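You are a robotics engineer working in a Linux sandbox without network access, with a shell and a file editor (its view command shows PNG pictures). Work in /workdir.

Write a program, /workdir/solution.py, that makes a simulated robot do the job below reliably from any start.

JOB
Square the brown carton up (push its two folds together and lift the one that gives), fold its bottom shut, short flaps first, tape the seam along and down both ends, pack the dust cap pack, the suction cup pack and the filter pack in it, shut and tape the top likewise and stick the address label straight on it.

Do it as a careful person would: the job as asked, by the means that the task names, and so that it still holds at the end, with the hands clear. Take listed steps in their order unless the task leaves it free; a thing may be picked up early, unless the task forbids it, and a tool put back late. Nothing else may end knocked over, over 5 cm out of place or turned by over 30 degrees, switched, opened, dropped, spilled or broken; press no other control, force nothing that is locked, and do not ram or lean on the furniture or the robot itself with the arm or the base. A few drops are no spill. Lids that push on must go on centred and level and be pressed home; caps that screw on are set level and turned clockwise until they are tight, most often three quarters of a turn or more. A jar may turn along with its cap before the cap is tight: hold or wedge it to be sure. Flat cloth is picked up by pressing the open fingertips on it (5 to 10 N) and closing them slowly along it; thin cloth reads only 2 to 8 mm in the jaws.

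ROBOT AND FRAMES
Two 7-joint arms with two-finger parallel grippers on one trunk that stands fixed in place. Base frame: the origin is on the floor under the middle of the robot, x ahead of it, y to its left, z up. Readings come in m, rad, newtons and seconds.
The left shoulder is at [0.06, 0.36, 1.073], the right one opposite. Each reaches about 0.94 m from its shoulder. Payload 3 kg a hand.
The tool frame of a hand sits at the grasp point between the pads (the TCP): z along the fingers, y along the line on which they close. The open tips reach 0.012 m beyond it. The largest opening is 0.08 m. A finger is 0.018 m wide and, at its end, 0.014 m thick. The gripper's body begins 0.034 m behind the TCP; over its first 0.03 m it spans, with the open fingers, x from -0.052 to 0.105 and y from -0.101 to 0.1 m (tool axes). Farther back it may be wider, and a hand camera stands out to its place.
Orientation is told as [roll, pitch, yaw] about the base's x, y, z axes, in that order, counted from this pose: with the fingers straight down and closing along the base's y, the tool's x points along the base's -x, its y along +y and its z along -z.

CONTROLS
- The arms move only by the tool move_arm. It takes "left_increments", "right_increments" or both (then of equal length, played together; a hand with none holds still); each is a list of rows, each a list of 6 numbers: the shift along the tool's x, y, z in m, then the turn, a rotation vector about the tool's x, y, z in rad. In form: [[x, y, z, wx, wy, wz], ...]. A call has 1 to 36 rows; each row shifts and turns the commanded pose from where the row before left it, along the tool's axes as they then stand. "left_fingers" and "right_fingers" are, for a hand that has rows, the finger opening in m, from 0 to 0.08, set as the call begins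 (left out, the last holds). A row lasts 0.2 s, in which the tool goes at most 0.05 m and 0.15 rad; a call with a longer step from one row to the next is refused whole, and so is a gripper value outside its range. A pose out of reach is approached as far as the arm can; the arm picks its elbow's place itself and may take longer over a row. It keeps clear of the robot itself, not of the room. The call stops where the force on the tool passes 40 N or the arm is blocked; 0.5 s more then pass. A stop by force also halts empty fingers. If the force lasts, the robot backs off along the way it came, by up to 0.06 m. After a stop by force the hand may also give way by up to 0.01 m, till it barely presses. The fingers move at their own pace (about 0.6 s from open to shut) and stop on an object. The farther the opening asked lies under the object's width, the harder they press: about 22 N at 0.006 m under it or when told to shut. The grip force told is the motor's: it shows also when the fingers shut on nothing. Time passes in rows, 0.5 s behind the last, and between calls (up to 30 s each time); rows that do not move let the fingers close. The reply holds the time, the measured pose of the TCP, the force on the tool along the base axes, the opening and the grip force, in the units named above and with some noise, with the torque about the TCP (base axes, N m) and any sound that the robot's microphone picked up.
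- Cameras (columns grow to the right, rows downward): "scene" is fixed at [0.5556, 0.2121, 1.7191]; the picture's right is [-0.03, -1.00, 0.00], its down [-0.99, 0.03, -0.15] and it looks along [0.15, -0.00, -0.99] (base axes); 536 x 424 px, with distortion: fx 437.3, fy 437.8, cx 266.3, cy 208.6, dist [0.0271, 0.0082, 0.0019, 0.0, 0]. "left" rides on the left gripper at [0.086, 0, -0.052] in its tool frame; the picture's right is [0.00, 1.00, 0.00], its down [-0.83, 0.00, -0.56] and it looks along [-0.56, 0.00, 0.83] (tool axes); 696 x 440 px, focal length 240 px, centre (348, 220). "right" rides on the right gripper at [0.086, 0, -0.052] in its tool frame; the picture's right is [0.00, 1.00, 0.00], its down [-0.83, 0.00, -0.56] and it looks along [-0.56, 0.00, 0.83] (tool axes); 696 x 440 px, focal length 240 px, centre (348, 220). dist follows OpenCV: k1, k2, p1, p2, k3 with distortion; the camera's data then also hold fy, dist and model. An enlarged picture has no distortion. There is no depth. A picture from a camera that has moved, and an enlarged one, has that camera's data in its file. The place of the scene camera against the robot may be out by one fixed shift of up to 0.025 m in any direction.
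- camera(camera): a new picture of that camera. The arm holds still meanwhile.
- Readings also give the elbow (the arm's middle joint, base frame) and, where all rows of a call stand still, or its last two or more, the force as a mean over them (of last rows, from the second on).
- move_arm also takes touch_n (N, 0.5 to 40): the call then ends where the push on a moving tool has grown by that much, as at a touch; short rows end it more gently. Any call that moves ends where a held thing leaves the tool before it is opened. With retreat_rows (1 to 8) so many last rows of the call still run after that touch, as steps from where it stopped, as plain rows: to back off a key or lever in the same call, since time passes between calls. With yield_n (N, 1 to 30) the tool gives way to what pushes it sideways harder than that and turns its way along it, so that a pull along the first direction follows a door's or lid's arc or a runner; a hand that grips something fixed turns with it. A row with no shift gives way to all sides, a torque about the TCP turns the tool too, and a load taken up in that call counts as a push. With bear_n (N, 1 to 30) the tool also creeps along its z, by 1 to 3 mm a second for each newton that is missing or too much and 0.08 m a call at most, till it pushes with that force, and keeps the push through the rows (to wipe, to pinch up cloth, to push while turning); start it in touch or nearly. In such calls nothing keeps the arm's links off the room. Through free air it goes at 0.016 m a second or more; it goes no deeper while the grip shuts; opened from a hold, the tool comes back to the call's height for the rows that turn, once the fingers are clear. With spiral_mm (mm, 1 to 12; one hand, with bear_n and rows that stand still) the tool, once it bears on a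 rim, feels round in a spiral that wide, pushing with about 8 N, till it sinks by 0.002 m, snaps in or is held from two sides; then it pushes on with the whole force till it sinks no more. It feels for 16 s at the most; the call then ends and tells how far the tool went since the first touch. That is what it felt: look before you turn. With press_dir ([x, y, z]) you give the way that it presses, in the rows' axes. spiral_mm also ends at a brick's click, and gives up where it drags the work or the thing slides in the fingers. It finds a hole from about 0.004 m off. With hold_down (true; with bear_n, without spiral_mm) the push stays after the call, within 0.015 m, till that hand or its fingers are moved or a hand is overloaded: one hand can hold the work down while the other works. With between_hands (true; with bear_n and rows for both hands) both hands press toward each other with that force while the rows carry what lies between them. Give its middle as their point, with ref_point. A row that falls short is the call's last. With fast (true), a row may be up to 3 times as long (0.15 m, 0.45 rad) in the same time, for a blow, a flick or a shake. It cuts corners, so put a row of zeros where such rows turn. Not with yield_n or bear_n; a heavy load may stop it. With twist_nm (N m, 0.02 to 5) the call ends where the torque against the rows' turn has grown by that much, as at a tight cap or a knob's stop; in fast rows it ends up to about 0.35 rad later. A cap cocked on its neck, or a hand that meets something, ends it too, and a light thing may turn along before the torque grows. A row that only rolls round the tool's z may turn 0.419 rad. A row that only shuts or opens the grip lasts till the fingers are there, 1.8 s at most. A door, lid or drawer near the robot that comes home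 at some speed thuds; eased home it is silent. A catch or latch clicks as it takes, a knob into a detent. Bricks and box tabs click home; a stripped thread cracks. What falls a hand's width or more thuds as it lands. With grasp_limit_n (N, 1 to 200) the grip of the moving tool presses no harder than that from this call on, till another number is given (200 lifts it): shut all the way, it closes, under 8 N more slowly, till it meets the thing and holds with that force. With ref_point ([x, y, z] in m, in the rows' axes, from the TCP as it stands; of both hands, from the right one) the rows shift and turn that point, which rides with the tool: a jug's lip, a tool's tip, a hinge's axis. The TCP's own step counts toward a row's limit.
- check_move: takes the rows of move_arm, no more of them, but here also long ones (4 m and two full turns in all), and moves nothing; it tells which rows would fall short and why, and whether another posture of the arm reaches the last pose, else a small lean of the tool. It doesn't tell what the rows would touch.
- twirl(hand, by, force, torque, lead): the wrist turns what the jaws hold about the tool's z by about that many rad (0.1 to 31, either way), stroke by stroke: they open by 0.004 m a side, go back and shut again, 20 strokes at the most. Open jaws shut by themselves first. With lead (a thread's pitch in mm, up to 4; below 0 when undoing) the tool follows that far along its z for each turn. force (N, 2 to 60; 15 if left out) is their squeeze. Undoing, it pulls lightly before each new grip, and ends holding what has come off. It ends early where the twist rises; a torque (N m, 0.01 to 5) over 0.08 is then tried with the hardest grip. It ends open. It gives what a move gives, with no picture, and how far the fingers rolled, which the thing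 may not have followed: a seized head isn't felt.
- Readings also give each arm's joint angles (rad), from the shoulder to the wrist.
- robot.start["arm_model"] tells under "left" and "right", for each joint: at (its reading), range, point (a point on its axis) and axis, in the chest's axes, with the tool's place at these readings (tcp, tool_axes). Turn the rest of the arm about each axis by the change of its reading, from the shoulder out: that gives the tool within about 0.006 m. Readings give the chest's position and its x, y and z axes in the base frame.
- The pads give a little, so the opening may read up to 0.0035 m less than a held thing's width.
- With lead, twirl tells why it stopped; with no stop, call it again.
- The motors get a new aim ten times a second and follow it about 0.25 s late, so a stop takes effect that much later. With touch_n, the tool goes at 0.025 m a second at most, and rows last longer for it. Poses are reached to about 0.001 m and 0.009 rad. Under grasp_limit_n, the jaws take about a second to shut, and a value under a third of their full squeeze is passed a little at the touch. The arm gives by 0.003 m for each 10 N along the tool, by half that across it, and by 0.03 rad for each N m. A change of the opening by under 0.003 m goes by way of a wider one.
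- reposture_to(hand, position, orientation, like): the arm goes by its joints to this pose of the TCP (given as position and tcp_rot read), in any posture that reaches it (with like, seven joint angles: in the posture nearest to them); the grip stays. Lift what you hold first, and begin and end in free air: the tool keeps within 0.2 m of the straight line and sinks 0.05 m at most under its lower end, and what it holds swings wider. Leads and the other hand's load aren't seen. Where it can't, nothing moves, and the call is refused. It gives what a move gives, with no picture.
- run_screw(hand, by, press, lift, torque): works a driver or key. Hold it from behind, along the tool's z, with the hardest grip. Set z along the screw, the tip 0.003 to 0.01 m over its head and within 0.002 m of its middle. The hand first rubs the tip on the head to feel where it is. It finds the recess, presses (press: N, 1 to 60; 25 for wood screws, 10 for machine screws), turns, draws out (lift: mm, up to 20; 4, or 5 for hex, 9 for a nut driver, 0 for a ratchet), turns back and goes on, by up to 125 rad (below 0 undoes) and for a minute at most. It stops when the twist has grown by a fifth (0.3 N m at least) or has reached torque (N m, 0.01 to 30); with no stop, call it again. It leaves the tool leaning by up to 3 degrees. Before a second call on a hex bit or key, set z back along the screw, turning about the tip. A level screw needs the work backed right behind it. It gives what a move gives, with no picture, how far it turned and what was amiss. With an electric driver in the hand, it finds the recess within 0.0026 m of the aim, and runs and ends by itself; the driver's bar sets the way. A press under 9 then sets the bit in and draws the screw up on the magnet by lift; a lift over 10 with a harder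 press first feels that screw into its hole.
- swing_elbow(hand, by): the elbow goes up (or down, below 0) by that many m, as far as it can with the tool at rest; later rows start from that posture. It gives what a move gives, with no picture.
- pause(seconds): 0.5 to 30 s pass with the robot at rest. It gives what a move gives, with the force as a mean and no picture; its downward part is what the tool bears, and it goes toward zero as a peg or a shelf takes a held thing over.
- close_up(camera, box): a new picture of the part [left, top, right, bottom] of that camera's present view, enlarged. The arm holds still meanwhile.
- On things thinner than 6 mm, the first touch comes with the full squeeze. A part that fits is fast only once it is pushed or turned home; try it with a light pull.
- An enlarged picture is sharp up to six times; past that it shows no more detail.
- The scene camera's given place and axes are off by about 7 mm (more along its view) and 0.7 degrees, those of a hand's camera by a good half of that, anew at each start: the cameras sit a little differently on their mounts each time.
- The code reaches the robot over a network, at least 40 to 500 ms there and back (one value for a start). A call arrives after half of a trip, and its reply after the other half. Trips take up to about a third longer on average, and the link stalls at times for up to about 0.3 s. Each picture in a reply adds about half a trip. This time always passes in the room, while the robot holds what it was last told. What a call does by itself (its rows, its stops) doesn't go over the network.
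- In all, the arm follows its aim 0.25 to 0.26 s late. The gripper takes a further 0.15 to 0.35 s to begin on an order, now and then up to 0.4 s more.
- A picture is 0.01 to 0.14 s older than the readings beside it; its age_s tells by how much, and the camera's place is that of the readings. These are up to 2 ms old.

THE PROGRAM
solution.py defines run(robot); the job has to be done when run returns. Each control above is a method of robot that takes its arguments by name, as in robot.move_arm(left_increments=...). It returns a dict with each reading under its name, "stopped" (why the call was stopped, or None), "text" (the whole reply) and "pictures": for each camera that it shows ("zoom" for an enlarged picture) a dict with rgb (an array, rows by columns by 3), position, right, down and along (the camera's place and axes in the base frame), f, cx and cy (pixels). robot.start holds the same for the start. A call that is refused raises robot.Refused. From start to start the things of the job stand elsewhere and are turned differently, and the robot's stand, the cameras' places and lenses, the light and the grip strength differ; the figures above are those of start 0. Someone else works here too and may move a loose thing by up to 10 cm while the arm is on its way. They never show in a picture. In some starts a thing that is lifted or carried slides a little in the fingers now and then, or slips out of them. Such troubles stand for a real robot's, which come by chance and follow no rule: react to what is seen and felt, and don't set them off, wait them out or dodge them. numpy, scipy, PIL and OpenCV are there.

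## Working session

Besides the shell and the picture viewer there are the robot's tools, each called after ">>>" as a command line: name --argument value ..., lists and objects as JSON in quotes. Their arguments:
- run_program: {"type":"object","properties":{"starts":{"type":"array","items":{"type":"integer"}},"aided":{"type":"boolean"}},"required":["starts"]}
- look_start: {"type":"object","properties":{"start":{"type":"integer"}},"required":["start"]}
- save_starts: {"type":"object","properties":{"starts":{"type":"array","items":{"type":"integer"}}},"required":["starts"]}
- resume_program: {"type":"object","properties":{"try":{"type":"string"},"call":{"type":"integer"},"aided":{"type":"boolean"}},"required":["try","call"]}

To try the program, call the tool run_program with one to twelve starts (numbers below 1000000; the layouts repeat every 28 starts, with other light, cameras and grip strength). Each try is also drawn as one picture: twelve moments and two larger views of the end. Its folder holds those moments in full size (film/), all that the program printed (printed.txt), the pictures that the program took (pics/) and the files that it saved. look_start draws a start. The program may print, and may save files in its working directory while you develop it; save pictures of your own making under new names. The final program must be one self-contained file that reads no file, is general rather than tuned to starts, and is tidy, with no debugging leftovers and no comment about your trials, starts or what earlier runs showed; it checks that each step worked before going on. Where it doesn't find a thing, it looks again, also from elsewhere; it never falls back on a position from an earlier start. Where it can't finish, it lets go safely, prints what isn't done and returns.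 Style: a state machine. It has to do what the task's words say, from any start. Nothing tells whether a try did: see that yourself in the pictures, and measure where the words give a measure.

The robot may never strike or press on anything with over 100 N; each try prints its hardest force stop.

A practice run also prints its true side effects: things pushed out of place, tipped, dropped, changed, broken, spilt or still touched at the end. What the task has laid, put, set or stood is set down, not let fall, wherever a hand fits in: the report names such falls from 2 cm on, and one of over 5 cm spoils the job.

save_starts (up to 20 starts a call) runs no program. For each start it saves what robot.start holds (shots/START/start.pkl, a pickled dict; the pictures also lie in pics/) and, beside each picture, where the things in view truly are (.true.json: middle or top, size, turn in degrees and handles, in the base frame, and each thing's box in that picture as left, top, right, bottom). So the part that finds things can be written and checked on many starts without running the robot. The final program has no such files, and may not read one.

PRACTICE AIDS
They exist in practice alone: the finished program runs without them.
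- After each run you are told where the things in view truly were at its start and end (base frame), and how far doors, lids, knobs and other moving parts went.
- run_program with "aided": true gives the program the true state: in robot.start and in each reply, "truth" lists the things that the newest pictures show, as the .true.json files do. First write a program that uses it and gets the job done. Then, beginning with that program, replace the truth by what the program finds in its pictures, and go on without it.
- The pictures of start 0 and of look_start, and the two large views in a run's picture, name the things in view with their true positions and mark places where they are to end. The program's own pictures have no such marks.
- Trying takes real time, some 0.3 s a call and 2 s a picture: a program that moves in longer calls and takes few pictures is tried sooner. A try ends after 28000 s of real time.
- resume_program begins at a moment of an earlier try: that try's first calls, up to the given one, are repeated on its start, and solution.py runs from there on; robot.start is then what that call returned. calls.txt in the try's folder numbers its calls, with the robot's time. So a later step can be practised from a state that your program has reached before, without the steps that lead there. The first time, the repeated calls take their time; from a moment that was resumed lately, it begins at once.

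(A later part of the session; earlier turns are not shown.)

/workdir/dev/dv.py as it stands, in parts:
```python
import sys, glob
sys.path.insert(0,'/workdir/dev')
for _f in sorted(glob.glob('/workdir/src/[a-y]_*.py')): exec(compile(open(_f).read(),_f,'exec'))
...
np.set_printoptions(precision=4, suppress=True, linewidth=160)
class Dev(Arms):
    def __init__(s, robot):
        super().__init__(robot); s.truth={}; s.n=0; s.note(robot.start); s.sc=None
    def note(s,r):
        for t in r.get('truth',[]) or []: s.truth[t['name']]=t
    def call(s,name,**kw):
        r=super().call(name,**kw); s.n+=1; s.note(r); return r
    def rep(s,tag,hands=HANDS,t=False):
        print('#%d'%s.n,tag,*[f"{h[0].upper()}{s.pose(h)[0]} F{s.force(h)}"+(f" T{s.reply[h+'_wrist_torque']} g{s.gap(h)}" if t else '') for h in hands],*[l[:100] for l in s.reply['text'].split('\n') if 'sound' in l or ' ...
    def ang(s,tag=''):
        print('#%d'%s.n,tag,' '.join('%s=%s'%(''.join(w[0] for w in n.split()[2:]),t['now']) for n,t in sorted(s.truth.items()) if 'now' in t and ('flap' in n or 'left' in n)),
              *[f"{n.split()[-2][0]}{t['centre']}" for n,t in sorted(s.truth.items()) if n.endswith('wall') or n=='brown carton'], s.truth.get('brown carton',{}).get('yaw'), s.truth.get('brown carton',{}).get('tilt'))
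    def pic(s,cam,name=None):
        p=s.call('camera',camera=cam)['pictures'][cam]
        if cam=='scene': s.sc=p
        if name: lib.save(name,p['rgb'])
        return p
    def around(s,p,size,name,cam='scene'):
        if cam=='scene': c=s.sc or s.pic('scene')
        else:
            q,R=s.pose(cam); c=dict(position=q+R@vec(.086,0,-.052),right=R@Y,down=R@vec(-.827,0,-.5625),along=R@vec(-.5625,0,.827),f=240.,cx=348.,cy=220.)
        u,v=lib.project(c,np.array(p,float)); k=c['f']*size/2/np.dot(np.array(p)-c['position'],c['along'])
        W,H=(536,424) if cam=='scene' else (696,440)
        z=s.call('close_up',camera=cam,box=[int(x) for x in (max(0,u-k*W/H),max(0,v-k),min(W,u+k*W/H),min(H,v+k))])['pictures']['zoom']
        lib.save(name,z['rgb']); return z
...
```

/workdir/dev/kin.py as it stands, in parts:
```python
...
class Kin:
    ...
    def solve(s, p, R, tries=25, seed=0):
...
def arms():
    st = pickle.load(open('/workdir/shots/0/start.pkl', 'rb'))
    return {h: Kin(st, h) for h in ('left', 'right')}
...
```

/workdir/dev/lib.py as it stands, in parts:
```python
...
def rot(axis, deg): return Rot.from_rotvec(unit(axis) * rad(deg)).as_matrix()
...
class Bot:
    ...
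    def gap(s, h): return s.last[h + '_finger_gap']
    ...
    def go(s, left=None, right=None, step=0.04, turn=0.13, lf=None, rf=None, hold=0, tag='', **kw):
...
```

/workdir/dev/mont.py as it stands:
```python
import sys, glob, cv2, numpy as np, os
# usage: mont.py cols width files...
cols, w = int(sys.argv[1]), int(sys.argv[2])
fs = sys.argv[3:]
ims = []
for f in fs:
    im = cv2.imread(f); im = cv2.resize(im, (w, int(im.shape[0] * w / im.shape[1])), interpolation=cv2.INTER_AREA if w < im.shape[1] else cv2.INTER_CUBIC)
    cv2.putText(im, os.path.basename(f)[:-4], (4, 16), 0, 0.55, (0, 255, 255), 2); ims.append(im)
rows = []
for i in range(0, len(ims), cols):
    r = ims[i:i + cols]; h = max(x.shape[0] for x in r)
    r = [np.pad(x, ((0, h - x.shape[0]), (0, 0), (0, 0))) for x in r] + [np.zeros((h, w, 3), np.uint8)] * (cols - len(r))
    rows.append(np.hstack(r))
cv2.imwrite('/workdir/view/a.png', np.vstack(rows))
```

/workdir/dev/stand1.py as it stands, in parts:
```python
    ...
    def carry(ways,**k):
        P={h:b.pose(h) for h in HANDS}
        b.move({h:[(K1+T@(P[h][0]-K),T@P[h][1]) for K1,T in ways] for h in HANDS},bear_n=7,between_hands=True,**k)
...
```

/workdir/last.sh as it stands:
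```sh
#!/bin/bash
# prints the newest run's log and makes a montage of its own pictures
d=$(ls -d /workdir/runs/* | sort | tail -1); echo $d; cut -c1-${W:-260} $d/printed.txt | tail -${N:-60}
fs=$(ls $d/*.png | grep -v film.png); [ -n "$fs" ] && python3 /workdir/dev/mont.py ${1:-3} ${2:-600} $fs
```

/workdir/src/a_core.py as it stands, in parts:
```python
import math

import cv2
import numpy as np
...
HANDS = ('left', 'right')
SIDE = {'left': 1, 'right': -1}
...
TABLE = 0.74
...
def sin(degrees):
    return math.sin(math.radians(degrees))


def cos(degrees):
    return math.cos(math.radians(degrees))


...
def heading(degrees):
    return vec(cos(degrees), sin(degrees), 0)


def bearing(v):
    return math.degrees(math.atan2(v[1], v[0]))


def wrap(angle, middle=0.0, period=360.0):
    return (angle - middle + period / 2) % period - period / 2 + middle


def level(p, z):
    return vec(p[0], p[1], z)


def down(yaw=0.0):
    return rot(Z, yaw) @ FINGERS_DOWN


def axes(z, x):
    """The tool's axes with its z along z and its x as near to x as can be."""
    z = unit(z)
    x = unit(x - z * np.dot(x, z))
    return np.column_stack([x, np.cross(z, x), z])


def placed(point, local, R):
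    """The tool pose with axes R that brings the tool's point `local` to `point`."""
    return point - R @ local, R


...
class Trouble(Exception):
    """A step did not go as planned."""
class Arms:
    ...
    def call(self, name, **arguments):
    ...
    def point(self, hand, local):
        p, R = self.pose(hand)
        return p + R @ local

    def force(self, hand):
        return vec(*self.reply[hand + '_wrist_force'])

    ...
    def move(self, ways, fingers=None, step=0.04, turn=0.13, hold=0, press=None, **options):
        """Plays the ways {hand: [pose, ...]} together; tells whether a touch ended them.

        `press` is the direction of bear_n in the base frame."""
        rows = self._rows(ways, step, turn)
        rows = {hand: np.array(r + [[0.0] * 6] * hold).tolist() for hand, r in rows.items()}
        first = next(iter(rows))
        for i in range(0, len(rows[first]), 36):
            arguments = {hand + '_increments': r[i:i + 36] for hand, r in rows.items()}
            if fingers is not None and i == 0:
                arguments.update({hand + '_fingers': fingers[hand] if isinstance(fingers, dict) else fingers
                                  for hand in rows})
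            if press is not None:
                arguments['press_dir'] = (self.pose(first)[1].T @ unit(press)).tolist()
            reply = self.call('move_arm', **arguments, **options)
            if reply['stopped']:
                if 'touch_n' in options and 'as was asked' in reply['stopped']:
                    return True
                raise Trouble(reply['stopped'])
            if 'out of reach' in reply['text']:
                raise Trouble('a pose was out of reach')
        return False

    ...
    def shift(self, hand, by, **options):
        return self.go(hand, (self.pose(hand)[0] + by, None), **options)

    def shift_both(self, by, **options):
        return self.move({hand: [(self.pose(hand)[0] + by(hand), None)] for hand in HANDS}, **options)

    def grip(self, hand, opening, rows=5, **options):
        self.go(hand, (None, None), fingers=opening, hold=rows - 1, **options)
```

>>> resume_program --try "027_start10" --call 82 --aided true

```text
start 10: the program ran to its end; ended at 248 s after 24 calls; force stops 0; side effects: spares carton back bottom is still touched; spares carton front bottom is still touched; picture: runs/028_start10/film.png
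truly, at the start (base frame, m): dust cap pack middle [0.645, 0.002, 0.76], turned -34.0 degrees; brown carton inside top [0.602, 0.356, 0.818], turned -89.0 degrees; suction cup pack middle [0.82, -0.082, 0.758], turned 80.0 degrees; filter pack middle [0.662, -0.128, 0.756], turned 153.0 degrees; address label middle [0.866, 0.04, 0.815], turned -85.0 degrees; brown carton left bottom flap middle [0.561, 0.391, 0.748], turned to 0.0 degrees (shut 90.0, open 0.0); brown carton left wall middle [0.644, 0.392, 0.748], turned to 2.0 degrees (shut 90.0, open 0.0); brown carton front bottom flap middle [0.558, 0.356, 0.742], turned to 0.0 degrees (shut 90.0, open 0.0); brown carton left top flap middle [0.726, 0.393, 0.748], turned to 0.0 degrees (shut 90.0, open 0.0); brown carton front top flap middle [0.73, 0.358, 0.742], turned to 0.0 degrees (shut 90.0, open 0.0); brown carton back bottom flap middle [0.56, 0.206, 0.751], turned to 0.0 degrees (shut 90.0, open 0.0); brown carton back wall middle [0.646, 0.207, 0.751], turned to 178.0 degrees (shut 90.0, open 0.0); brown carton right bottom flap middle [0.564, 0.171, 0.744], turned to -0.0 degrees (shut 90.0, open 0.0); brown carton right wall middle [0.647, 0.172, 0.744], turned to 2.0 degrees (shut 90.0, open 0.0); brown carton back top flap middle [0.732, 0.208, 0.751], turned to 0.0 degrees (shut 90.0, open 0.0); brown carton right top flap middle [0.729, 0.173, 0.744], turned to -0.0 degrees (shut 90.0, open 0.0)
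truly, at the end (base frame, m): brown carton middle [0.634, 0.278, 0.864], turned -175.0 degrees; dust cap pack middle [0.58, -0.169, 0.76], turned 90.0 degrees; brown carton inside top [0.64, 0.201, 0.906], turned -175.0 degrees; suction cup pack middle [0.82, -0.082, 0.758], turned 80.0 degrees; filter pack middle [0.662, -0.128, 0.756], turned 153.0 degrees; address label middle [0.866, 0.04, 0.815], turned -85.0 degrees; brown carton back bottom flap middle [0.641, 0.163, 0.912], turned to 89.7 degrees (shut 90.0, open 0.0); brown carton front bottom flap middle [0.637, 0.24, 0.912], turned to 90.3 degrees (shut 90.0, open 0.0); brown carton left bottom flap middle [0.713, 0.208, 0.908], turned to 90.0 degrees (shut 90.0, open 0.0); brown carton right bottom flap middle [0.566, 0.195, 0.908], turned to 90.1 degrees (shut 90.0, open 0.0); brown carton back wall middle [0.645, 0.125, 0.864], turned to 90.7 degrees (shut 90.0, open 0.0); brown carton left wall middle [0.751, 0.21, 0.864], turned to 89.3 degrees (shut 90.0, open 0.0); brown carton right wall middle [0.528, 0.192, 0.864], turned to 89.3 degrees (shut 90.0, open 0.0); brown carton front top flap middle [0.634, 0.277, 0.778], turned to 2.0 degrees (shut 90.0, open 0.0); brown carton left top flap middle [0.751, 0.21, 0.781], turned to 0.0 degrees (shut 90.0, open 0.0); brown carton right top flap middle [0.528, 0.192, 0.782], turned to 1.0 degrees (shut 90.0, open 0.0)
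truly, parts that move: brown carton left bottom flap turns from 90 (shut) to 0 (open) degrees: 0 at the start, 0 to 143.5 on the way, 90 at the end; brown carton left wall turns from 90 (shut) to 0 (open) degrees: 2 at the start, 2 to 90 on the way, 89.3 at the end; brown carton front bottom flap turns from 90 (shut) to 0 (open) degrees: 0 at the start, 0 to 90.3 on the way, 90.3 at the end; brown carton left top flap turns from 90 (shut) to 0 (open) degrees: 0 at the start, 0 to 0 on the way, 0 at the end; brown carton front top flap turns from 90 (shut) to 0 (open) degrees: 0 at the start, 0 to 2.2 on the way, 2 at the end; brown carton back bottom flap turns from 90 (shut) to 0 (open) degrees: 0 at the start, 0 to 90.3 on the way, 89.7 at the end; brown carton back wall turns from 90 (shut) to 0 (open) degrees: 178 at the start, 90 to 178 on the way, 90.7 at the end; brown carton right bottom flap turns from 90 (shut) to 0 (open) degrees: -0 at the start, -0 to 143.6 on the way, 90.1 at the end
#3 near L[0.6508 0.3065 0.9765] F[-0.5  1.1 -0.1] R[0.6679 0.0993 0.9807] F[-0.7 -1.   0.2]
#4 12 L[0.6554 0.2832 0.9755] F[-0.2  4.  -0.5] R[0.6666 0.1207 0.975 ] F[ 0.8 -4.3  2. ]
#5  bbf=11.9 btf=0.7 fbf=10.4 ftf=0.9 lbf=87.1 ltf=0.0 lw=88.5 rbf=87.1 rtf=1.1 b[0.637, 0.277, 0.865] b[0.646, 0.123, 0.864] l[0.753, 0.209, 0.864] r[0.53, 0.191, 0.864] -175.0 90
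#6 24 L[0.6542 0.2713 0.9733] F[ 0.2  6.9 -0.3] R[0.6651 0.1333 0.9719] F[ 0.1 -5.6 -0.3]
#7  bbf=24.5 btf=0.6 fbf=21.4 ftf=0.9 lbf=87.0 ltf=0.0 lw=89.1 rbf=87.1 rtf=1.1 b[0.635, 0.277, 0.866] b[0.645, 0.124, 0.864] l[0.751, 0.209, 0.865] r[0.528, 0.191, 0.865] -175.0 91
#8 60 L[0.6559 0.2409 0.9536] F[-0.9  7.7  3.1] R[0.6648 0.162  0.9531] F[-0.3 -7.5  3.2]
#9  bbf=58.8 btf=0.7 fbf=58.1 ftf=0.8 lbf=87.7 ltf=0.0 lw=90.0 rbf=87.6 rtf=1.1 b[0.634, 0.276, 0.864] b[0.647, 0.123, 0.864] l[0.752, 0.209, 0.864] r[0.529, 0.191, 0.864] -175.0 90
#10 80 L[0.6563 0.2337 0.9399] F[-0.2  6.5  5.1] R[0.6615 0.1705 0.9382] F[ 2.3 -4.6  5. ]
#11  bbf=79.1 btf=0.8 fbf=76.5 ftf=0.9 lbf=89.0 ltf=0.0 lw=89.2 rbf=89.1 rtf=1.1 b[0.634, 0.276, 0.864] b[0.645, 0.123, 0.864] l[0.751, 0.209, 0.864] r[0.528, 0.191, 0.864] -175.0 90
#12 88 L[0.6567 0.2321 0.9312] F[0.2 3.  4.5] R[0.6613 0.1724 0.931 ] F[ 0.9 -3.8  4.9]
#13  bbf=87.2 btf=0.4 fbf=87.1 ftf=1.3 lbf=89.5 ltf=0.0 lw=89.2 rbf=89.6 rtf=1.1 b[0.634, 0.277, 0.864] b[0.645, 0.124, 0.864] l[0.751, 0.209, 0.864] r[0.528, 0.191, 0.864] -175.0 90
#14 92 L[0.656  0.2309 0.9283] F[1.6 2.1 7.4] R[0.6607 0.173  0.9281] F[ 0.  -1.5  4.6]
#15  bbf=90.3 btf=0.7 fbf=90.3 ftf=0.9 lbf=90.0 ltf=0.0 lw=89.3 rbf=90.0 rtf=1.1 b[0.634, 0.276, 0.864] b[0.645, 0.123, 0.864] l[0.751, 0.209, 0.864] r[0.528, 0.191, 0.864] -175.0 90
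[0.6605 0.1756 0.9133] [0.6562 0.2283 0.9135]
#17 slid L[0.6557 0.2305 0.9282] F[0.  2.2 8.4] R[0.6587 0.2    0.9275] F[ 0.  -1.5  5.8]
#18  bbf=89.6 btf=-0.0 fbf=90.3 ftf=1.7 lbf=90.0 ltf=0.0 lw=89.3 rbf=90.0 rtf=1.1 b[0.634, 0.277, 0.864] b[0.645, 0.124, 0.864] l[0.751, 0.21, 0.864] r[0.528, 0.192, 0.864] -175.0 90
#19 bear L[0.6556 0.2306 0.9282] F[1.  2.1 7. ] R[0.6586 0.2002 0.9272] F[-0.9 -3.7 13.5]
#21 left off L[0.6444 0.379  1.0244] F[1.2 0.6 0.1] T[0.0, 0.02, 0.0] g0.0298 R[0.6587 0.2002 0.9275] F[-1.4  0.1 13.7] T[0.05, -0.03, -0.05] g0.0298
#22  bbf=89.7 btf=-0.4 fbf=90.3 ftf=2.0 lbf=90.0 ltf=0.0 lw=89.3 rbf=90.1 rtf=1.1 b[0.634, 0.278, 0.864] b[0.645, 0.125, 0.864] l[0.751, 0.21, 0.864] r[0.528, 0.192, 0.864] -175.0 90
[0.6585 0.2029 0.9127]
calls 24
```

```bash
cd /workdir; N=0 ./last.sh 3 520
```

```text
/workdir/runs/028_start10
```

View /workdir/view/a.png

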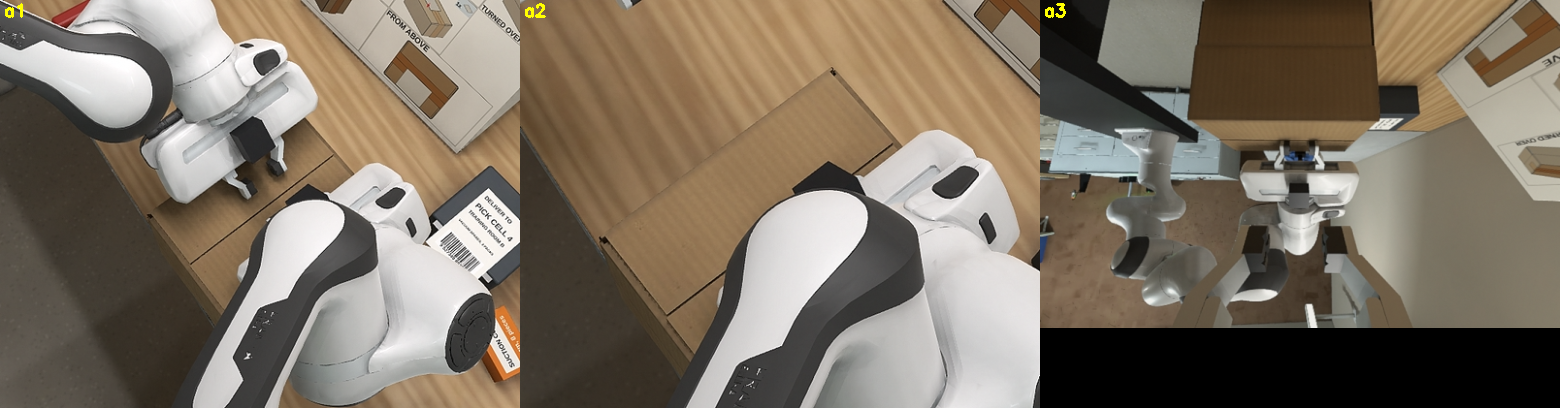

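```bash
cd /workdir; cp solution.py dev/long2.py; cat > solution.py <<'E'
import sys; sys.path.insert(0,'/workdir/dev')
from dv import *
@dev
def run(b):
    b.pic('scene')
    K=vec(.6395,.2015,.864); n=heading(4.6); a=np.cross(Z,n); top=0.9145
    c=vec(0.723,0.649,0.769); u=heading(-2); v=np.cross(Z,u)
    gp=c-0.045*u-0.019*v
    b.go('left',(level(gp,.95),down(-2)),(level(gp,.8),None),fingers=0.05); b.go('left',(level(gp,.77),None))
    b.grip('left',0.0,8); b.rep('grip',['left'],True)
    b.shift('left',0.1*Z,step=0.02)
    ROLLER=vec(-0.1866,-0.038,0.0)
    def G(s,z,lean,side=0):
        return placed(level(K+s*n+side*a,z),ROLLER,rot(a,lean)@axes(-a,Z))
    def rep(s):
        r=b.point('left',ROLLER)-level(K,top)
        print('#%d'%b.n,s,vec(r@n,r@a,r[2]),b.force('left')-F0,b.reply['left_wrist_torque'],b.gap('left'),b.force('right'),*[l[:100] for l in b.reply['text'].split('\n') if 'sound' in l or 'hear' in l])
    b.go('left',(vec(0.55,0.5,1.03),None),G(-0.17,top-0.04,-15,0.15),G(-0.17,top-0.05,-15),turn=0.1)
    b.go('left',G(-0.134,top-0.05,-15),hold=8); F0=b.force('left'); rep('near')
    b.shift('left',0.02*n,step=0.001,touch_n=2); rep('touch')
    b.shift('left',0*n,hold=8,bear_n=4,press=n); rep('press')
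    for i in range(3):
        b.shift('left',0.015*Z,step=0.003,hold=3,bear_n=4,press=n); rep('up')
    b.around(K-0.11*n,0.3,'a1'); b.pic('left','a2'); b.pic('right','a3'); b.ang()
    print([t for k,t in b.truth.items() if 'tape' in k])
E
```

```text
(no output)
```

>>> resume_program --try "028_start10" --call 104 --aided true

```text
start 10: the program ran to its end; ended at 285 s after 16 calls; force stops 0; side effects: spares carton back bottom is still touched; spares carton front bottom is still touched; tape gun is still touched; picture: runs/029_start10/film.png
truly, at the start (base frame, m): dust cap pack middle [0.645, 0.002, 0.76], turned -34.0 degrees; brown carton inside top [0.602, 0.356, 0.818], turned -89.0 degrees; suction cup pack middle [0.82, -0.082, 0.758], turned 80.0 degrees; filter pack middle [0.662, -0.128, 0.756], turned 153.0 degrees; address label middle [0.866, 0.04, 0.815], turned -85.0 degrees; brown carton left bottom flap middle [0.561, 0.391, 0.748], turned to 0.0 degrees (shut 90.0, open 0.0); brown carton left wall middle [0.644, 0.392, 0.748], turned to 2.0 degrees (shut 90.0, open 0.0); brown carton front bottom flap middle [0.558, 0.356, 0.742], turned to 0.0 degrees (shut 90.0, open 0.0); brown carton left top flap middle [0.726, 0.393, 0.748], turned to 0.0 degrees (shut 90.0, open 0.0); brown carton front top flap middle [0.73, 0.358, 0.742], turned to 0.0 degrees (shut 90.0, open 0.0); brown carton back bottom flap middle [0.56, 0.206, 0.751], turned to 0.0 degrees (shut 90.0, open 0.0); brown carton back wall middle [0.646, 0.207, 0.751], turned to 178.0 degrees (shut 90.0, open 0.0); brown carton right bottom flap middle [0.564, 0.171, 0.744], turned to -0.0 degrees (shut 90.0, open 0.0); brown carton right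 wall middle [0.647, 0.172, 0.744], turned to 2.0 degrees (shut 90.0, open 0.0); brown carton back top flap middle [0.732, 0.208, 0.751], turned to 0.0 degrees (shut 90.0, open 0.0); brown carton right top flap middle [0.729, 0.173, 0.744], turned to -0.0 degrees (shut 90.0, open 0.0)
truly, at the end (base frame, m): brown carton middle [0.635, 0.279, 0.864], turned -175.0 degrees; dust cap pack middle [0.58, -0.169, 0.76], turned 90.0 degrees; suction cup pack middle [0.82, -0.082, 0.758], turned 80.0 degrees; filter pack middle [0.662, -0.128, 0.756], turned 153.0 degrees; address label middle [0.866, 0.04, 0.815], turned -85.0 degrees; brown carton back bottom flap middle [0.643, 0.163, 0.914], turned to 87.5 degrees (shut 90.0, open 0.0); brown carton front bottom flap middle [0.638, 0.241, 0.914], turned to 87.8 degrees (shut 90.0, open 0.0); brown carton left bottom flap middle [0.714, 0.209, 0.908], turned to 89.6 degrees (shut 90.0, open 0.0); red tape gun middle [0.433, 0.186, 1.03], turned 3.0 degrees; brown carton right bottom flap middle [0.567, 0.195, 0.909], turned to 89.6 degrees (shut 90.0, open 0.0); brown carton back wall middle [0.646, 0.125, 0.864], turned to 90.8 degrees (shut 90.0, open 0.0); brown carton left wall middle [0.752, 0.211, 0.864], turned to 89.2 degrees (shut 90.0, open 0.0); brown carton right wall middle [0.529, 0.193, 0.864], turned to 89.2 degrees (shut 90.0, open 0.0); brown carton right top flap middle [0.529, 0.193, 0.782], turned to 1.0 degrees (shut 90.0, open 0.0); label feeder middle [0.892, 0.042, 0.777], turned -85.0 degrees; carton leaflet middle [1.023, 0.372, 0.873], turned -84.0 degrees
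truly, parts that move: brown carton left bottom flap turns from 90 (shut) to 0 (open) degrees: 0 at the start, 0 to 90 on the way, 89.6 at the end; brown carton left wall turns from 90 (shut) to 0 (open) degrees: 2 at the start, 2 to 90 on the way, 89.2 at the end; brown carton front bottom flap turns from 90 (shut) to 0 (open) degrees: 0 at the start, 0 to 90.3 on the way, 87.8 at the end; brown carton left top flap turns from 90 (shut) to 0 (open) degrees: 0 at the start, 0 to 0 on the way, 0 at the end; brown carton front top flap turns from 90 (shut) to 0 (open) degrees: 0 at the start, 0 to 2.5 on the way, 2 at the end; brown carton back bottom flap turns from 90 (shut) to 0 (open) degrees: 0 at the start, 0 to 90.3 on the way, 87.5 at the end; brown carton back wall turns from 90 (shut) to 0 (open) degrees: 178 at the start, 90 to 178 on the way, 90.8 at the end; brown carton right bottom flap turns from 90 (shut) to 0 (open) degrees: -0 at the start, -0 to 90.1 on the way, 89.6 at the end
#4 grip L[0.6769 0.6316 0.7686] F[-0.4 -0.3  0.5] T[0.02, 0.24, 0.04] g0.022
#8 near [-0.1326  0.0001 -0.048 ] [0. 0. 0.] [-0.03, -0.01, 0.01] 0.022 [-1.2 -0.7 14.4]
#9 touch [-0.1211  0.0015 -0.0508] [0.2 1.1 0.6] [-0.04, 0.0, -0.03] 0.022 [ 0.7 -0.5  4.9]
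#10 press [-0.1204  0.0014 -0.0524] [-2.9 -0.2 -1.2] [-0.03, 0.48, -0.06] 0.022 [ 1.4 -0.6  5.3]
#11 up [-0.1199  0.0006 -0.0381] [-2.8  0.7 -1.1] [-0.06, 0.67, -0.03] 0.022 [1.1 0.7 5.6] heard: rip
#12 up [-0.1198  0.0005 -0.0233] [-3.3 -0.2  0.3] [0.0, 0.62, -0.05] 0.022 [2.9 0.  4.6]
#13 up [-0.1195  0.0007 -0.0082] [-2.9  0.2 -0.2] [-0.06, 0.66, -0.06] 0.022 [2.1 0.5 5.4] heard: rip
#16  bbf=87.5 btf=-0.4 fbf=87.8 ftf=2.0 lbf=89.6 ltf=0.0 lw=89.2 rbf=89.6 rtf=1.0 b[0.635, 0.279, 0.864] b[0.646, 0.125, 0.864] l[0.752, 0.211, 0.864] r[0.529, 0.193, 0.864] -175.0 90
[{'name': 'red tape gun', 'centre': [0.433, 0.186, 1.03], 'size': [0.307, 0.125, 0.058], 'yaw': 3.0, 'tilt': 90, 'foot_top_z': [0.866, 1.194], 'handles': [[0.427, 0.186, 1.125]]}]
calls 16
```

```bash
cd /workdir; N=0 ./last.sh 3 520
```

```text
/workdir/runs/029_start10
```

View /workdir/view/a.png

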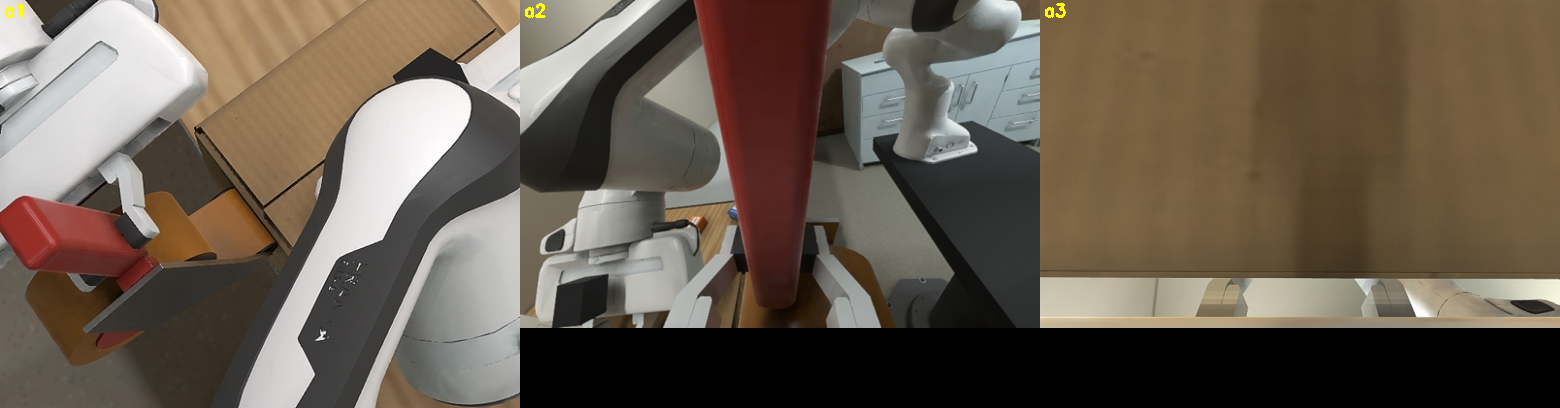

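```bash
cd /workdir; cp solution.py dev/tape1.py; cat > dev/k1.py <<'E'
import sys; sys.path.insert(0,'/workdir/dev')
from dv import *
import kin
K=kin.arms()['left']; print(K.lo,K.hi)
def G(C,psi,s,z,lean,gam):
    n=heading(psi); a=np.cross(Z,n); R=rot(a,lean)@axes(-a,Z)
    p,R=placed(level(C+s*n,z),vec(-0.1866,-0.038,0),R)
    return p,R@rot(Y,-gam)
for psi in (0,15,30):
  for gam in (0,15):
    for z,L in ((0.775,58),(0.85,58),(0.85,45)):
        p,R=G(vec(.635,.19,0),psi,.126,z,L,gam)
        r=[x for x in K.solve(p,R,tries=12) if x[1][6]<0 or True][:1]
        print(psi,gam,z,L,R[:,2],[(round(x[0],2),x[1].round(2),x[2].round(2),x[3].round(2)) for x in r])
E
python3 dev/k1.py | cut -c1-230
```

```text
[-2.8623 -1.7279 -2.8623  0.1047 -2.8623 -0.576  -3.6477] [2.8623 1.7279 2.8623 3.0369 2.8623 3.1241 2.0769]
0 0 0.775 58 [ 0. -1.  0.] []
0 0 0.85 58 [ 0. -1.  0.] []
0 0 0.85 45 [ 0. -1.  0.] []
0 15 0.775 58 [-0.2195 -0.9659 -0.1372] []
0 15 0.85 58 [-0.2195 -0.9659 -0.1372] []
0 15 0.85 45 [-0.183  -0.9659 -0.183 ] []
15 0 0.775 58 [ 0.2588 -0.9659  0.    ] []
15 0 0.85 58 [ 0.2588 -0.9659  0.    ] []
15 0 0.85 45 [ 0.2588 -0.9659  0.    ] [(np.float64(0.28), array([-0.2 ,  0.97,  0.17,  1.16,  1.53,  1.37,  1.8 ]), array([0.36, 0.41, 1.19]), array([0.73, 0.43, 1.06]))]
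15 15 0.775 58 [ 0.038  -0.9898 -0.1372] []
15 15 0.85 58 [ 0.038  -0.9898 -0.1372] []
15 15 0.85 45 [ 0.0732 -0.9804 -0.183 ] [(np.float64(0.08), array([-0.08,  1.1 , -0.08,  0.84,  1.45,  1.57,  1.99]), array([0.38, 0.39, 1.14]), array([0.76, 0.44, 1.08]))]
30 0 0.775 58 [ 0.5   -0.866  0.   ] [(np.float64(0.28), array([-0.39,  1.07,  0.34,  1.26,  1.57,  1.15,  1.8 ]), array([0.36, 0.45, 1.16]), array([0.71, 0.47, 0.97]))]
30 0 0.85 58 [ 0.5   -0.866  0.   ] [(np.float64(0.2), array([-0.4 ,  0.92,  0.35,  1.34,  1.57,  1.13,  1.87]), array([0.35, 0.45, 1.2 ]), array([0.7 , 0.47, 1.04]))]
30 0 0.85 45 [ 0.5   -0.866  0.   ] [(np.float64(0.47), array([-0.5 ,  0.8 ,  0.48,  1.52,  1.56,  1.07,  1.6 ]), array([0.32, 0.46, 1.24]), array([0.68, 0.45, 1.07]))]
30 15 0.775 58 [ 0.2929 -0.9463 -0.1372] [(np.float64(0.06), array([-0.21,  1.15,  0.03,  1.01,  1.49,  1.39,  2.02]), array([0.38, 0.42, 1.13]), array([0.73, 0.49, 0.98]))]
30 15 0.85 58 [ 0.2929 -0.9463 -0.1372] [(np.float64(0.0), array([ 2.3 , -1.69, -1.58,  1.17, -0.24,  0.94, -3.65]), array([0.33, 0.54, 1.03]), array([0.72, 0.49, 1.01]))]
30 15 0.85 45 [ 0.3245 -0.928  -0.183 ] [(np.float64(0.27), array([-0.13,  0.8 , -0.05,  1.36,  1.54,  1.34,  1.81]), array([0.34, 0.4 , 1.24]), array([0.7 , 0.46, 1.09]))]
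```

```bash
cd /workdir; cat > src/c_moves.py <<'E'


# ---------------------------------------------------------------- handling the carton

LONG, SHORT, WALL, FLAP, CARD = 0.2235, 0.153, 0.097, 0.075, 0.004
SHORT_CREASE, LONG_CREASE = 0.0445, 0.0485
ON_FLAPS, ON_END, ON_BOTTOM = TABLE + 0.1235, TABLE + 0.1135, TABLE + 0.0505

TIP = vec(0, 0, 0.012)
UPPER_EDGE, LOWER_EDGE = vec(-0.009, 0, 0.012), vec(0.009, 0, 0.012)
ROLLER = vec(-0.1866, -0.038, 0)


class Carton:
    """The squared carton: the middle of its walls, and the level direction along its long walls."""

    def __init__(self, middle, yaw):
        self.middle, self.yaw = np.array(middle, float), yaw
        self.along = heading(yaw)
        self.across = np.cross(Z, self.along)

    def at(self, along=0.0, across=0.0, up=0.0):
        return self.middle + along * self.along + across * self.across + up * Z


def side_axes(hand, across, toward, slant):
    """A hand at its side of the carton, pointing along `toward` and inward, its camera outside."""
    outward = SIDE[hand] * across
    return axes(toward * sin(slant) - outward * cos(slant), outward)


def both(pose_of, values):
    """The ways of both hands through pose_of(hand, value)."""
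    return {hand: [pose_of(hand, value) for value in values] for hand in HANDS}


def sweep(first, last, step):
    return np.linspace(first, last, max(1, math.ceil(abs(last - first) / step)) + 1)[1:]


class Handling(Arms):

    def turn_over(self, carton, goal, lift):
        """Squeezes the long walls between both hands and tips the carton a quarter turn away from the robot."""
        def grasp(hand, spread, lean=-65, rise=0.0):
            toward = -Z * cos(lean) - carton.along * sin(lean)
            point = carton.at(0, SIDE[hand] * (SHORT / 2 + CARD / 2 + spread), lift + rise)
            return placed(point, UPPER_EDGE, side_axes(hand, carton.across, toward, 42))

        self.move({h: [grasp(h, 0.1, -40, 0.12), grasp(h, 0.05), grasp(h, 0.018)] for h in HANDS}, fingers=0.04)
        self.move(both(grasp, [0.003]), step=0.003)
        squeeze = dict(bear_n=7, between_hands=True)
        self.shift_both(lambda h: 0 * Z, hold=10, **squeeze)
        held = {hand: self.pose(hand) for hand in HANDS}

        def carried(hand, state):
            middle, yaw, tip = state
            turn = rot(Z, yaw - carton.yaw) @ rot(carton.across, tip)
            return middle + turn @ (held[hand][0] - carton.middle), turn @ held[hand][1]

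        high = TABLE + 0.18
        way = [(level(carton.middle, high), carton.yaw, 0)]
        way += [(level(carton.middle + s * (goal.middle - carton.middle), high),
                 carton.yaw + s * (goal.yaw - carton.yaw), 90 * s) for s in sweep(0, 1, 1 / 15)]
        self.move(both(carried, way + [(goal.at(up=0.008), goal.yaw, 90)]), step=0.015, **squeeze)
        self.rep('turned')
        for up in (0.003, 0.001, -0.001, -0.003, -0.005, -0.007):
            self.move(both(carried, [(goal.at(up=up), goal.yaw, 90)]), step=0.001, hold=3, **squeeze)
            self.rep('down')
            if self.force('left')[2] + self.force('right')[2] > 2:
                break
        self.shift_both(lambda h: SIDE[h] * 0.012 * goal.across, step=0.003)
        self.shift_both(lambda h: SIDE[h] * 0.05 * goal.across + 0.02 * Z)

    def fold_short_flaps(self, carton):
        """Each hand bends one short flap in so far that it springs back to level."""
        def pose(hand, angle, reach=0.04, gap=0.0):
            outward, lean = SIDE[hand] * carton.along, np.interp(angle, [20, 90], [0, 15])
            R = axes(-Z * cos(lean) - outward * sin(lean), SIDE[hand] * carton.across)
            flap, normal = Z * cos(angle) - outward * sin(angle), outward * cos(angle) + Z * sin(angle)
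            gap += CARD / 2 + 0.007 * abs(sin(angle - 90 + lean))
            point = carton.at(SIDE[hand] * LONG / 2, 0, SHORT_CREASE) + reach * flap + gap * normal
            return placed(point, vec(0, -0.047 * np.sign(R[:, 1] @ outward), 0.012), R)

        self.move({h: [(level(self.pose(h)[0], carton.middle[2] + 0.19), None), pose(h, 0, 0.14, 0.014), pose(h, 0, 0.045, 0.014)]
                   for h in HANDS}, fingers=0.08)
        self.move(both(pose, sweep(-5, 146, 5)), hold=5)
        self.move(both(pose, sweep(146, 70, 6)))
        self.shift_both(lambda h: 0.09 * Z)

    def fold_long_flaps(self, carton):
        """Both hands fold the long flaps; the right one then keeps both shut, on the seam."""
        def pose(hand, angle, reach=0.055, gap=0.0):
            outward = SIDE[hand] * carton.across
            flap, normal = Z * cos(angle) - outward * sin(angle), outward * cos(angle) + Z * sin(angle)
            gap += CARD / 2 + 0.009 * abs(sin(angle - 43))
            point = carton.at(0.02, SIDE[hand] * SHORT / 2, LONG_CREASE) + reach * flap + gap * normal
            return placed(point, TIP, side_axes(hand, carton.across, -Z, 43))

        self.move({h: [pose(h, 0, 0.12, 0.07), pose(h, 0, 0.055, 0.012)] for h in HANDS}, fingers=0.03)
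        self.move(both(pose, sweep(-5, 92, 4)), hold=2)
        self.rep('long')
        to_seam = (carton.middle - self.point('right', LOWER_EDGE)) @ carton.across
        self.shift('right', to_seam * carton.across, step=0.003, hold=2, bear_n=7, press=-Z)
        self.shift('right', 0 * Z, hold=8, bear_n=13, press=-Z, hold_down=True)
        self.shift('left', 0.02 * Z, step=0.004)
        self.shift('left', 0.1 * Z + 0.12 * carton.across)
E
sed -i 's/^class Dev(Arms)/class Dev(Handling)/' dev/dv.py
cat >> dev/dv.py <<'E'
def true_carton(b):
    T=b.truth; g=lambda *ks: next((np.array(T[k]['centre']) for k in ks if k in T),None)
    f,k,l,r=g('brown carton'),g('brown carton back wall'),g('brown carton left wall'),g('brown carton right wall')
    if l is not None and r is not None and abs(l[2]-r[2])<.1: return Carton((l+r)/2,wrap(bearing(l-r),0,180))
    return Carton((f+k)/2,wrap(bearing(f-k)-90,0,180))
def take_gun(b,c,yaw):
    u=heading(yaw); gp=c-0.045*u-0.019*np.cross(Z,u)
    b.go('left',(level(gp,.95),down(yaw)),(level(gp,.8),None),fingers=0.05); b.go('left',(level(gp,.77),None))
    b.grip('left',0.0,8); b.shift('left',0.1*Z,step=0.02)
E
cat > solution.py <<'E'
import sys; sys.path.insert(0,'/workdir/dev')
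from dv import *
@dev
def run(b):
    b.pic('scene')
    b.shift('left',0.2*Y)
    C=Carton([.635,.165,ON_FLAPS],32)
    b.turn_over(Carton([.6465,.184,ON_END],4.2),C,0.02); b.pic('scene'); b.ang()
    b.fold_short_flaps(C); b.pic('scene'); b.ang()
    b.fold_long_flaps(C); b.pic('scene'); b.ang(); b.rep('held')
    take_gun(b,vec(0.723,0.649,0.769),-2)
    b.around(C.middle,0.5,'a1'); print(b.reply['right_joint angles'],b.reply['right_elbow'])
E
```

```text
(no output)
```

>>> resume_program --try "022_start10" --call 42 --aided true

```text
start 10: the program ran to its end; ended at 132 s after 5 calls; force stops 0; side effects: none; picture: runs/030_start10/film.png
truly, at the start (base frame, m): dust cap pack middle [0.645, 0.002, 0.76], turned -34.0 degrees; brown carton inside top [0.602, 0.356, 0.818], turned -89.0 degrees; suction cup pack middle [0.82, -0.082, 0.758], turned 80.0 degrees; filter pack middle [0.662, -0.128, 0.756], turned 153.0 degrees; address label middle [0.866, 0.04, 0.815], turned -85.0 degrees; brown carton left bottom flap middle [0.561, 0.391, 0.748], turned to 0.0 degrees (shut 90.0, open 0.0); brown carton left wall middle [0.644, 0.392, 0.748], turned to 2.0 degrees (shut 90.0, open 0.0); brown carton front bottom flap middle [0.558, 0.356, 0.742], turned to 0.0 degrees (shut 90.0, open 0.0); brown carton left top flap middle [0.726, 0.393, 0.748], turned to 0.0 degrees (shut 90.0, open 0.0); brown carton front top flap middle [0.73, 0.358, 0.742], turned to 0.0 degrees (shut 90.0, open 0.0); brown carton back bottom flap middle [0.56, 0.206, 0.751], turned to 0.0 degrees (shut 90.0, open 0.0); brown carton back wall middle [0.646, 0.207, 0.751], turned to 178.0 degrees (shut 90.0, open 0.0); brown carton right bottom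 flap middle [0.564, 0.171, 0.744], turned to -0.0 degrees (shut 90.0, open 0.0); brown carton right wall middle [0.647, 0.172, 0.744], turned to 2.0 degrees (shut 90.0, open 0.0); brown carton back top flap middle [0.732, 0.208, 0.751], turned to 0.0 degrees (shut 90.0, open 0.0); brown carton right top flap middle [0.729, 0.173, 0.744], turned to -0.0 degrees (shut 90.0, open 0.0)
truly, at the end (base frame, m): brown carton middle [0.64, 0.262, 0.853], turned 95.0 degrees; dust cap pack middle [0.58, -0.169, 0.76], turned 90.0 degrees; suction cup pack middle [0.82, -0.082, 0.758], turned 80.0 degrees; filter pack middle [0.662, -0.128, 0.756], turned 153.0 degrees; address label middle [0.866, 0.04, 0.815], turned -85.0 degrees; brown carton back wall middle [0.653, 0.109, 0.853], turned to 86.8 degrees (shut 90.0, open 0.0); brown carton front top flap middle [0.726, 0.27, 0.853], turned to 0.0 degrees (shut 90.0, open 0.0); brown carton back bottom flap middle [0.567, 0.102, 0.853], turned to -0.0 degrees (shut 90.0, open 0.0); brown carton front bottom flap middle [0.554, 0.255, 0.853], turned to 0.0 degrees (shut 90.0, open 0.0); brown carton back top flap middle [0.739, 0.117, 0.853], turned to -0.0 degrees (shut 90.0, open 0.0); brown carton left wall middle [0.647, 0.18, 0.965], turned to 93.2 degrees (shut 90.0, open 0.0); brown carton left bottom flap middle [0.565, 0.173, 0.965], turned to 0.0 degrees (shut 90.0, open 0.0); brown carton left top flap middle [0.729, 0.187, 0.965], turned to 0.0 degrees (shut 90.0, open 0.0); brown carton right wall middle [0.646, 0.192, 0.742], turned to 93.2 degrees (shut 90.0, open 0.0); brown carton right bottom flap middle [0.564, 0.185, 0.742], turned to 0.4 degrees (shut 90.0, open 0.0); label feeder middle [0.892,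 0.042, 0.777], turned -85.0 degrees
truly, parts that move: brown carton left bottom flap turns from 90 (shut) to 0 (open) degrees: 0 at the start, 0 to 0 on the way, 0 at the end; brown carton left wall turns from 90 (shut) to 0 (open) degrees: 2 at the start, 2 to 93.2 on the way, 93.2 at the end; brown carton front bottom flap turns from 90 (shut) to 0 (open) degrees: 0 at the start, 0 to 0 on the way, 0 at the end; brown carton left top flap turns from 90 (shut) to 0 (open) degrees: 0 at the start, 0 to 0 on the way, 0 at the end; brown carton front top flap turns from 90 (shut) to 0 (open) degrees: 0 at the start, 0 to 0 on the way, 0 at the end; brown carton back bottom flap turns from 90 (shut) to 0 (open) degrees: 0 at the start, 0 to 0 on the way, -0 at the end; brown carton back wall turns from 90 (shut) to 0 (open) degrees: 178 at the start, 86.8 to 178 on the way, 86.8 at the end; brown carton right bottom flap turns from 90 (shut) to 0 (open) degrees: -0 at the start, -0 to 0.4 on the way, 0.4 at the end
TROUBLE a pose was out of reach ['right hand out of reach, approached as far as the arm can: row 3 (row 3: joint 6 at its end (1 is at the shoulder); short by 0.005 m and 0.017 rad)']
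#4 at L[0.6396 0.2883 0.8732] F[ 0.   0.7 -0.3] T[0.02, 0.01, -0.02] g0.0399 R[0.6534 0.0755 0.8763] F[ 0.5 -0.2  0. ] T[0.04, 0.03, -0.01] g0.0396
#4  bbf=-0.0 btf=-0.0 fbf=0.0 ftf=0.0 lbf=0.0 ltf=0.0 lw=93.2 rbf=0.4 b[0.64, 0.262, 0.853] b[0.653, 0.109, 0.853] l[0.647, 0.18, 0.965] r[0.646, 0.192, 0.742] 95.0 93
calls 5
```

```bash
cd /workdir; python3 - <<'E'
s=open('src/c_moves.py').read()
a=s.index("    def turn_over"); e=s.index("    def fold_short")
s=s[:a]+'''    def carry(self, carton, goal, tip, grip=(0.0, 0.0)):
        """Squeezes the long walls between both hands and sets the carton down at the goal.

        On the way it is tipped away from the robot by `tip` degrees. `grip` is where it is held: along, up."""
        lean = -55 if tip else -10

        def grasp(hand, spread, lean=lean, rise=0.0):
            toward = -Z * cos(lean) - carton.along * sin(lean)
            point = carton.at(grip[0], SIDE[hand] * (SHORT / 2 + CARD / 2 + spread), grip[1] + rise)
            return placed(point, UPPER_EDGE, side_axes(hand, carton.across, toward, 42))

        self.move({h: [grasp(h, 0.08, lean / 2, 0.12), grasp(h, 0.05), grasp(h, 0.018)] for h in HANDS}, fingers=0.04)
        self.move(both(grasp, [0.003]), step=0.003)
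        squeeze = dict(bear_n=7, between_hands=True)
        self.shift_both(lambda h: 0 * Z, hold=10, **squeeze)
        held = {hand: self.pose(hand) for hand in HANDS}

        def carried(hand, state):
            middle, yaw, angle = state
            turn = rot(Z, yaw - carton.yaw) @ rot(carton.across, angle)
            return middle + turn @ (held[hand][0] - carton.middle), turn @ held[hand][1]

        high = TABLE + 0.18 if tip else carton.middle[2] + 0.015
        way = [(level(carton.middle, high), carton.yaw, 0)]
        way += [(level(carton.middle + s * (goal.middle - carton.middle), high),
                 carton.yaw + s * (goal.yaw - carton.yaw), tip * s) for s in sweep(0, 1, 1 / 15)]
        self.move(both(carried, way + [(goal.at(up=0.008), goal.yaw, tip)]), step=0.015, **squeeze)
        for up in (0.003, 0.001, -0.001, -0.003, -0.005, -0.007):
            self.move(both(carried, [(goal.at(up=up), goal.yaw, tip)]), step=0.001, hold=3, **squeeze)
            if self.force('left')[2] + self.force('right')[2] > 2:
                break
        self.rep('down %s'%up)
        self.shift_both(lambda h: SIDE[h] * 0.012 * goal.across, step=0.003)
        self.shift_both(lambda h: SIDE[h] * 0.05 * goal.across + 0.02 * Z)

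'''+s[e:]
open('src/c_moves.py','w').write(s)
s=open('src/a_core.py').read()
s=s.replace("""            if 'out of reach' in reply['text']:
                raise Trouble('a pose was out of reach')
""","""            for metres, radians in re.findall(r'short by ([\\d.]+) m and ([\\d.]+) rad', reply['text']):
                if float(metres) > 0.006 or float(radians) > 0.04:
                    raise Trouble('a pose was out of reach')
""").replace("import math\n","import math\nimport re\n")
open('src/a_core.py','w').write(s)
s=open('solution.py').read()
s=s.replace("b.turn_over(Carton([.6465,.184,ON_END],4.2),C,0.02); b.pic('scene'); b.ang()","C0=Carton([.645,.18,ON_FLAPS],0)\n    b.carry(Carton([.6465,.184,ON_END],4.2),C0,90); b.pic('scene'); b.ang()\n    b.carry(C0,C,0); b.pic('scene'); b.ang()")
open('solution.py','w').write(s)
s=open('dev/dv.py').read()
s=s.replace("r=super().call(name,**kw); s.n+=1; s.note(r); return r","r=super().call(name,**kw); s.n+=1; s.note(r)\n        for l in r['text'].split('\\n'):\n            if 'out of reach' in l: print('#%d'%s.n,l[:10],l[l.find('('):][:160])\n        return r")
open('dev/dv.py','w').write(s)
E
```

```text
(no output)
```

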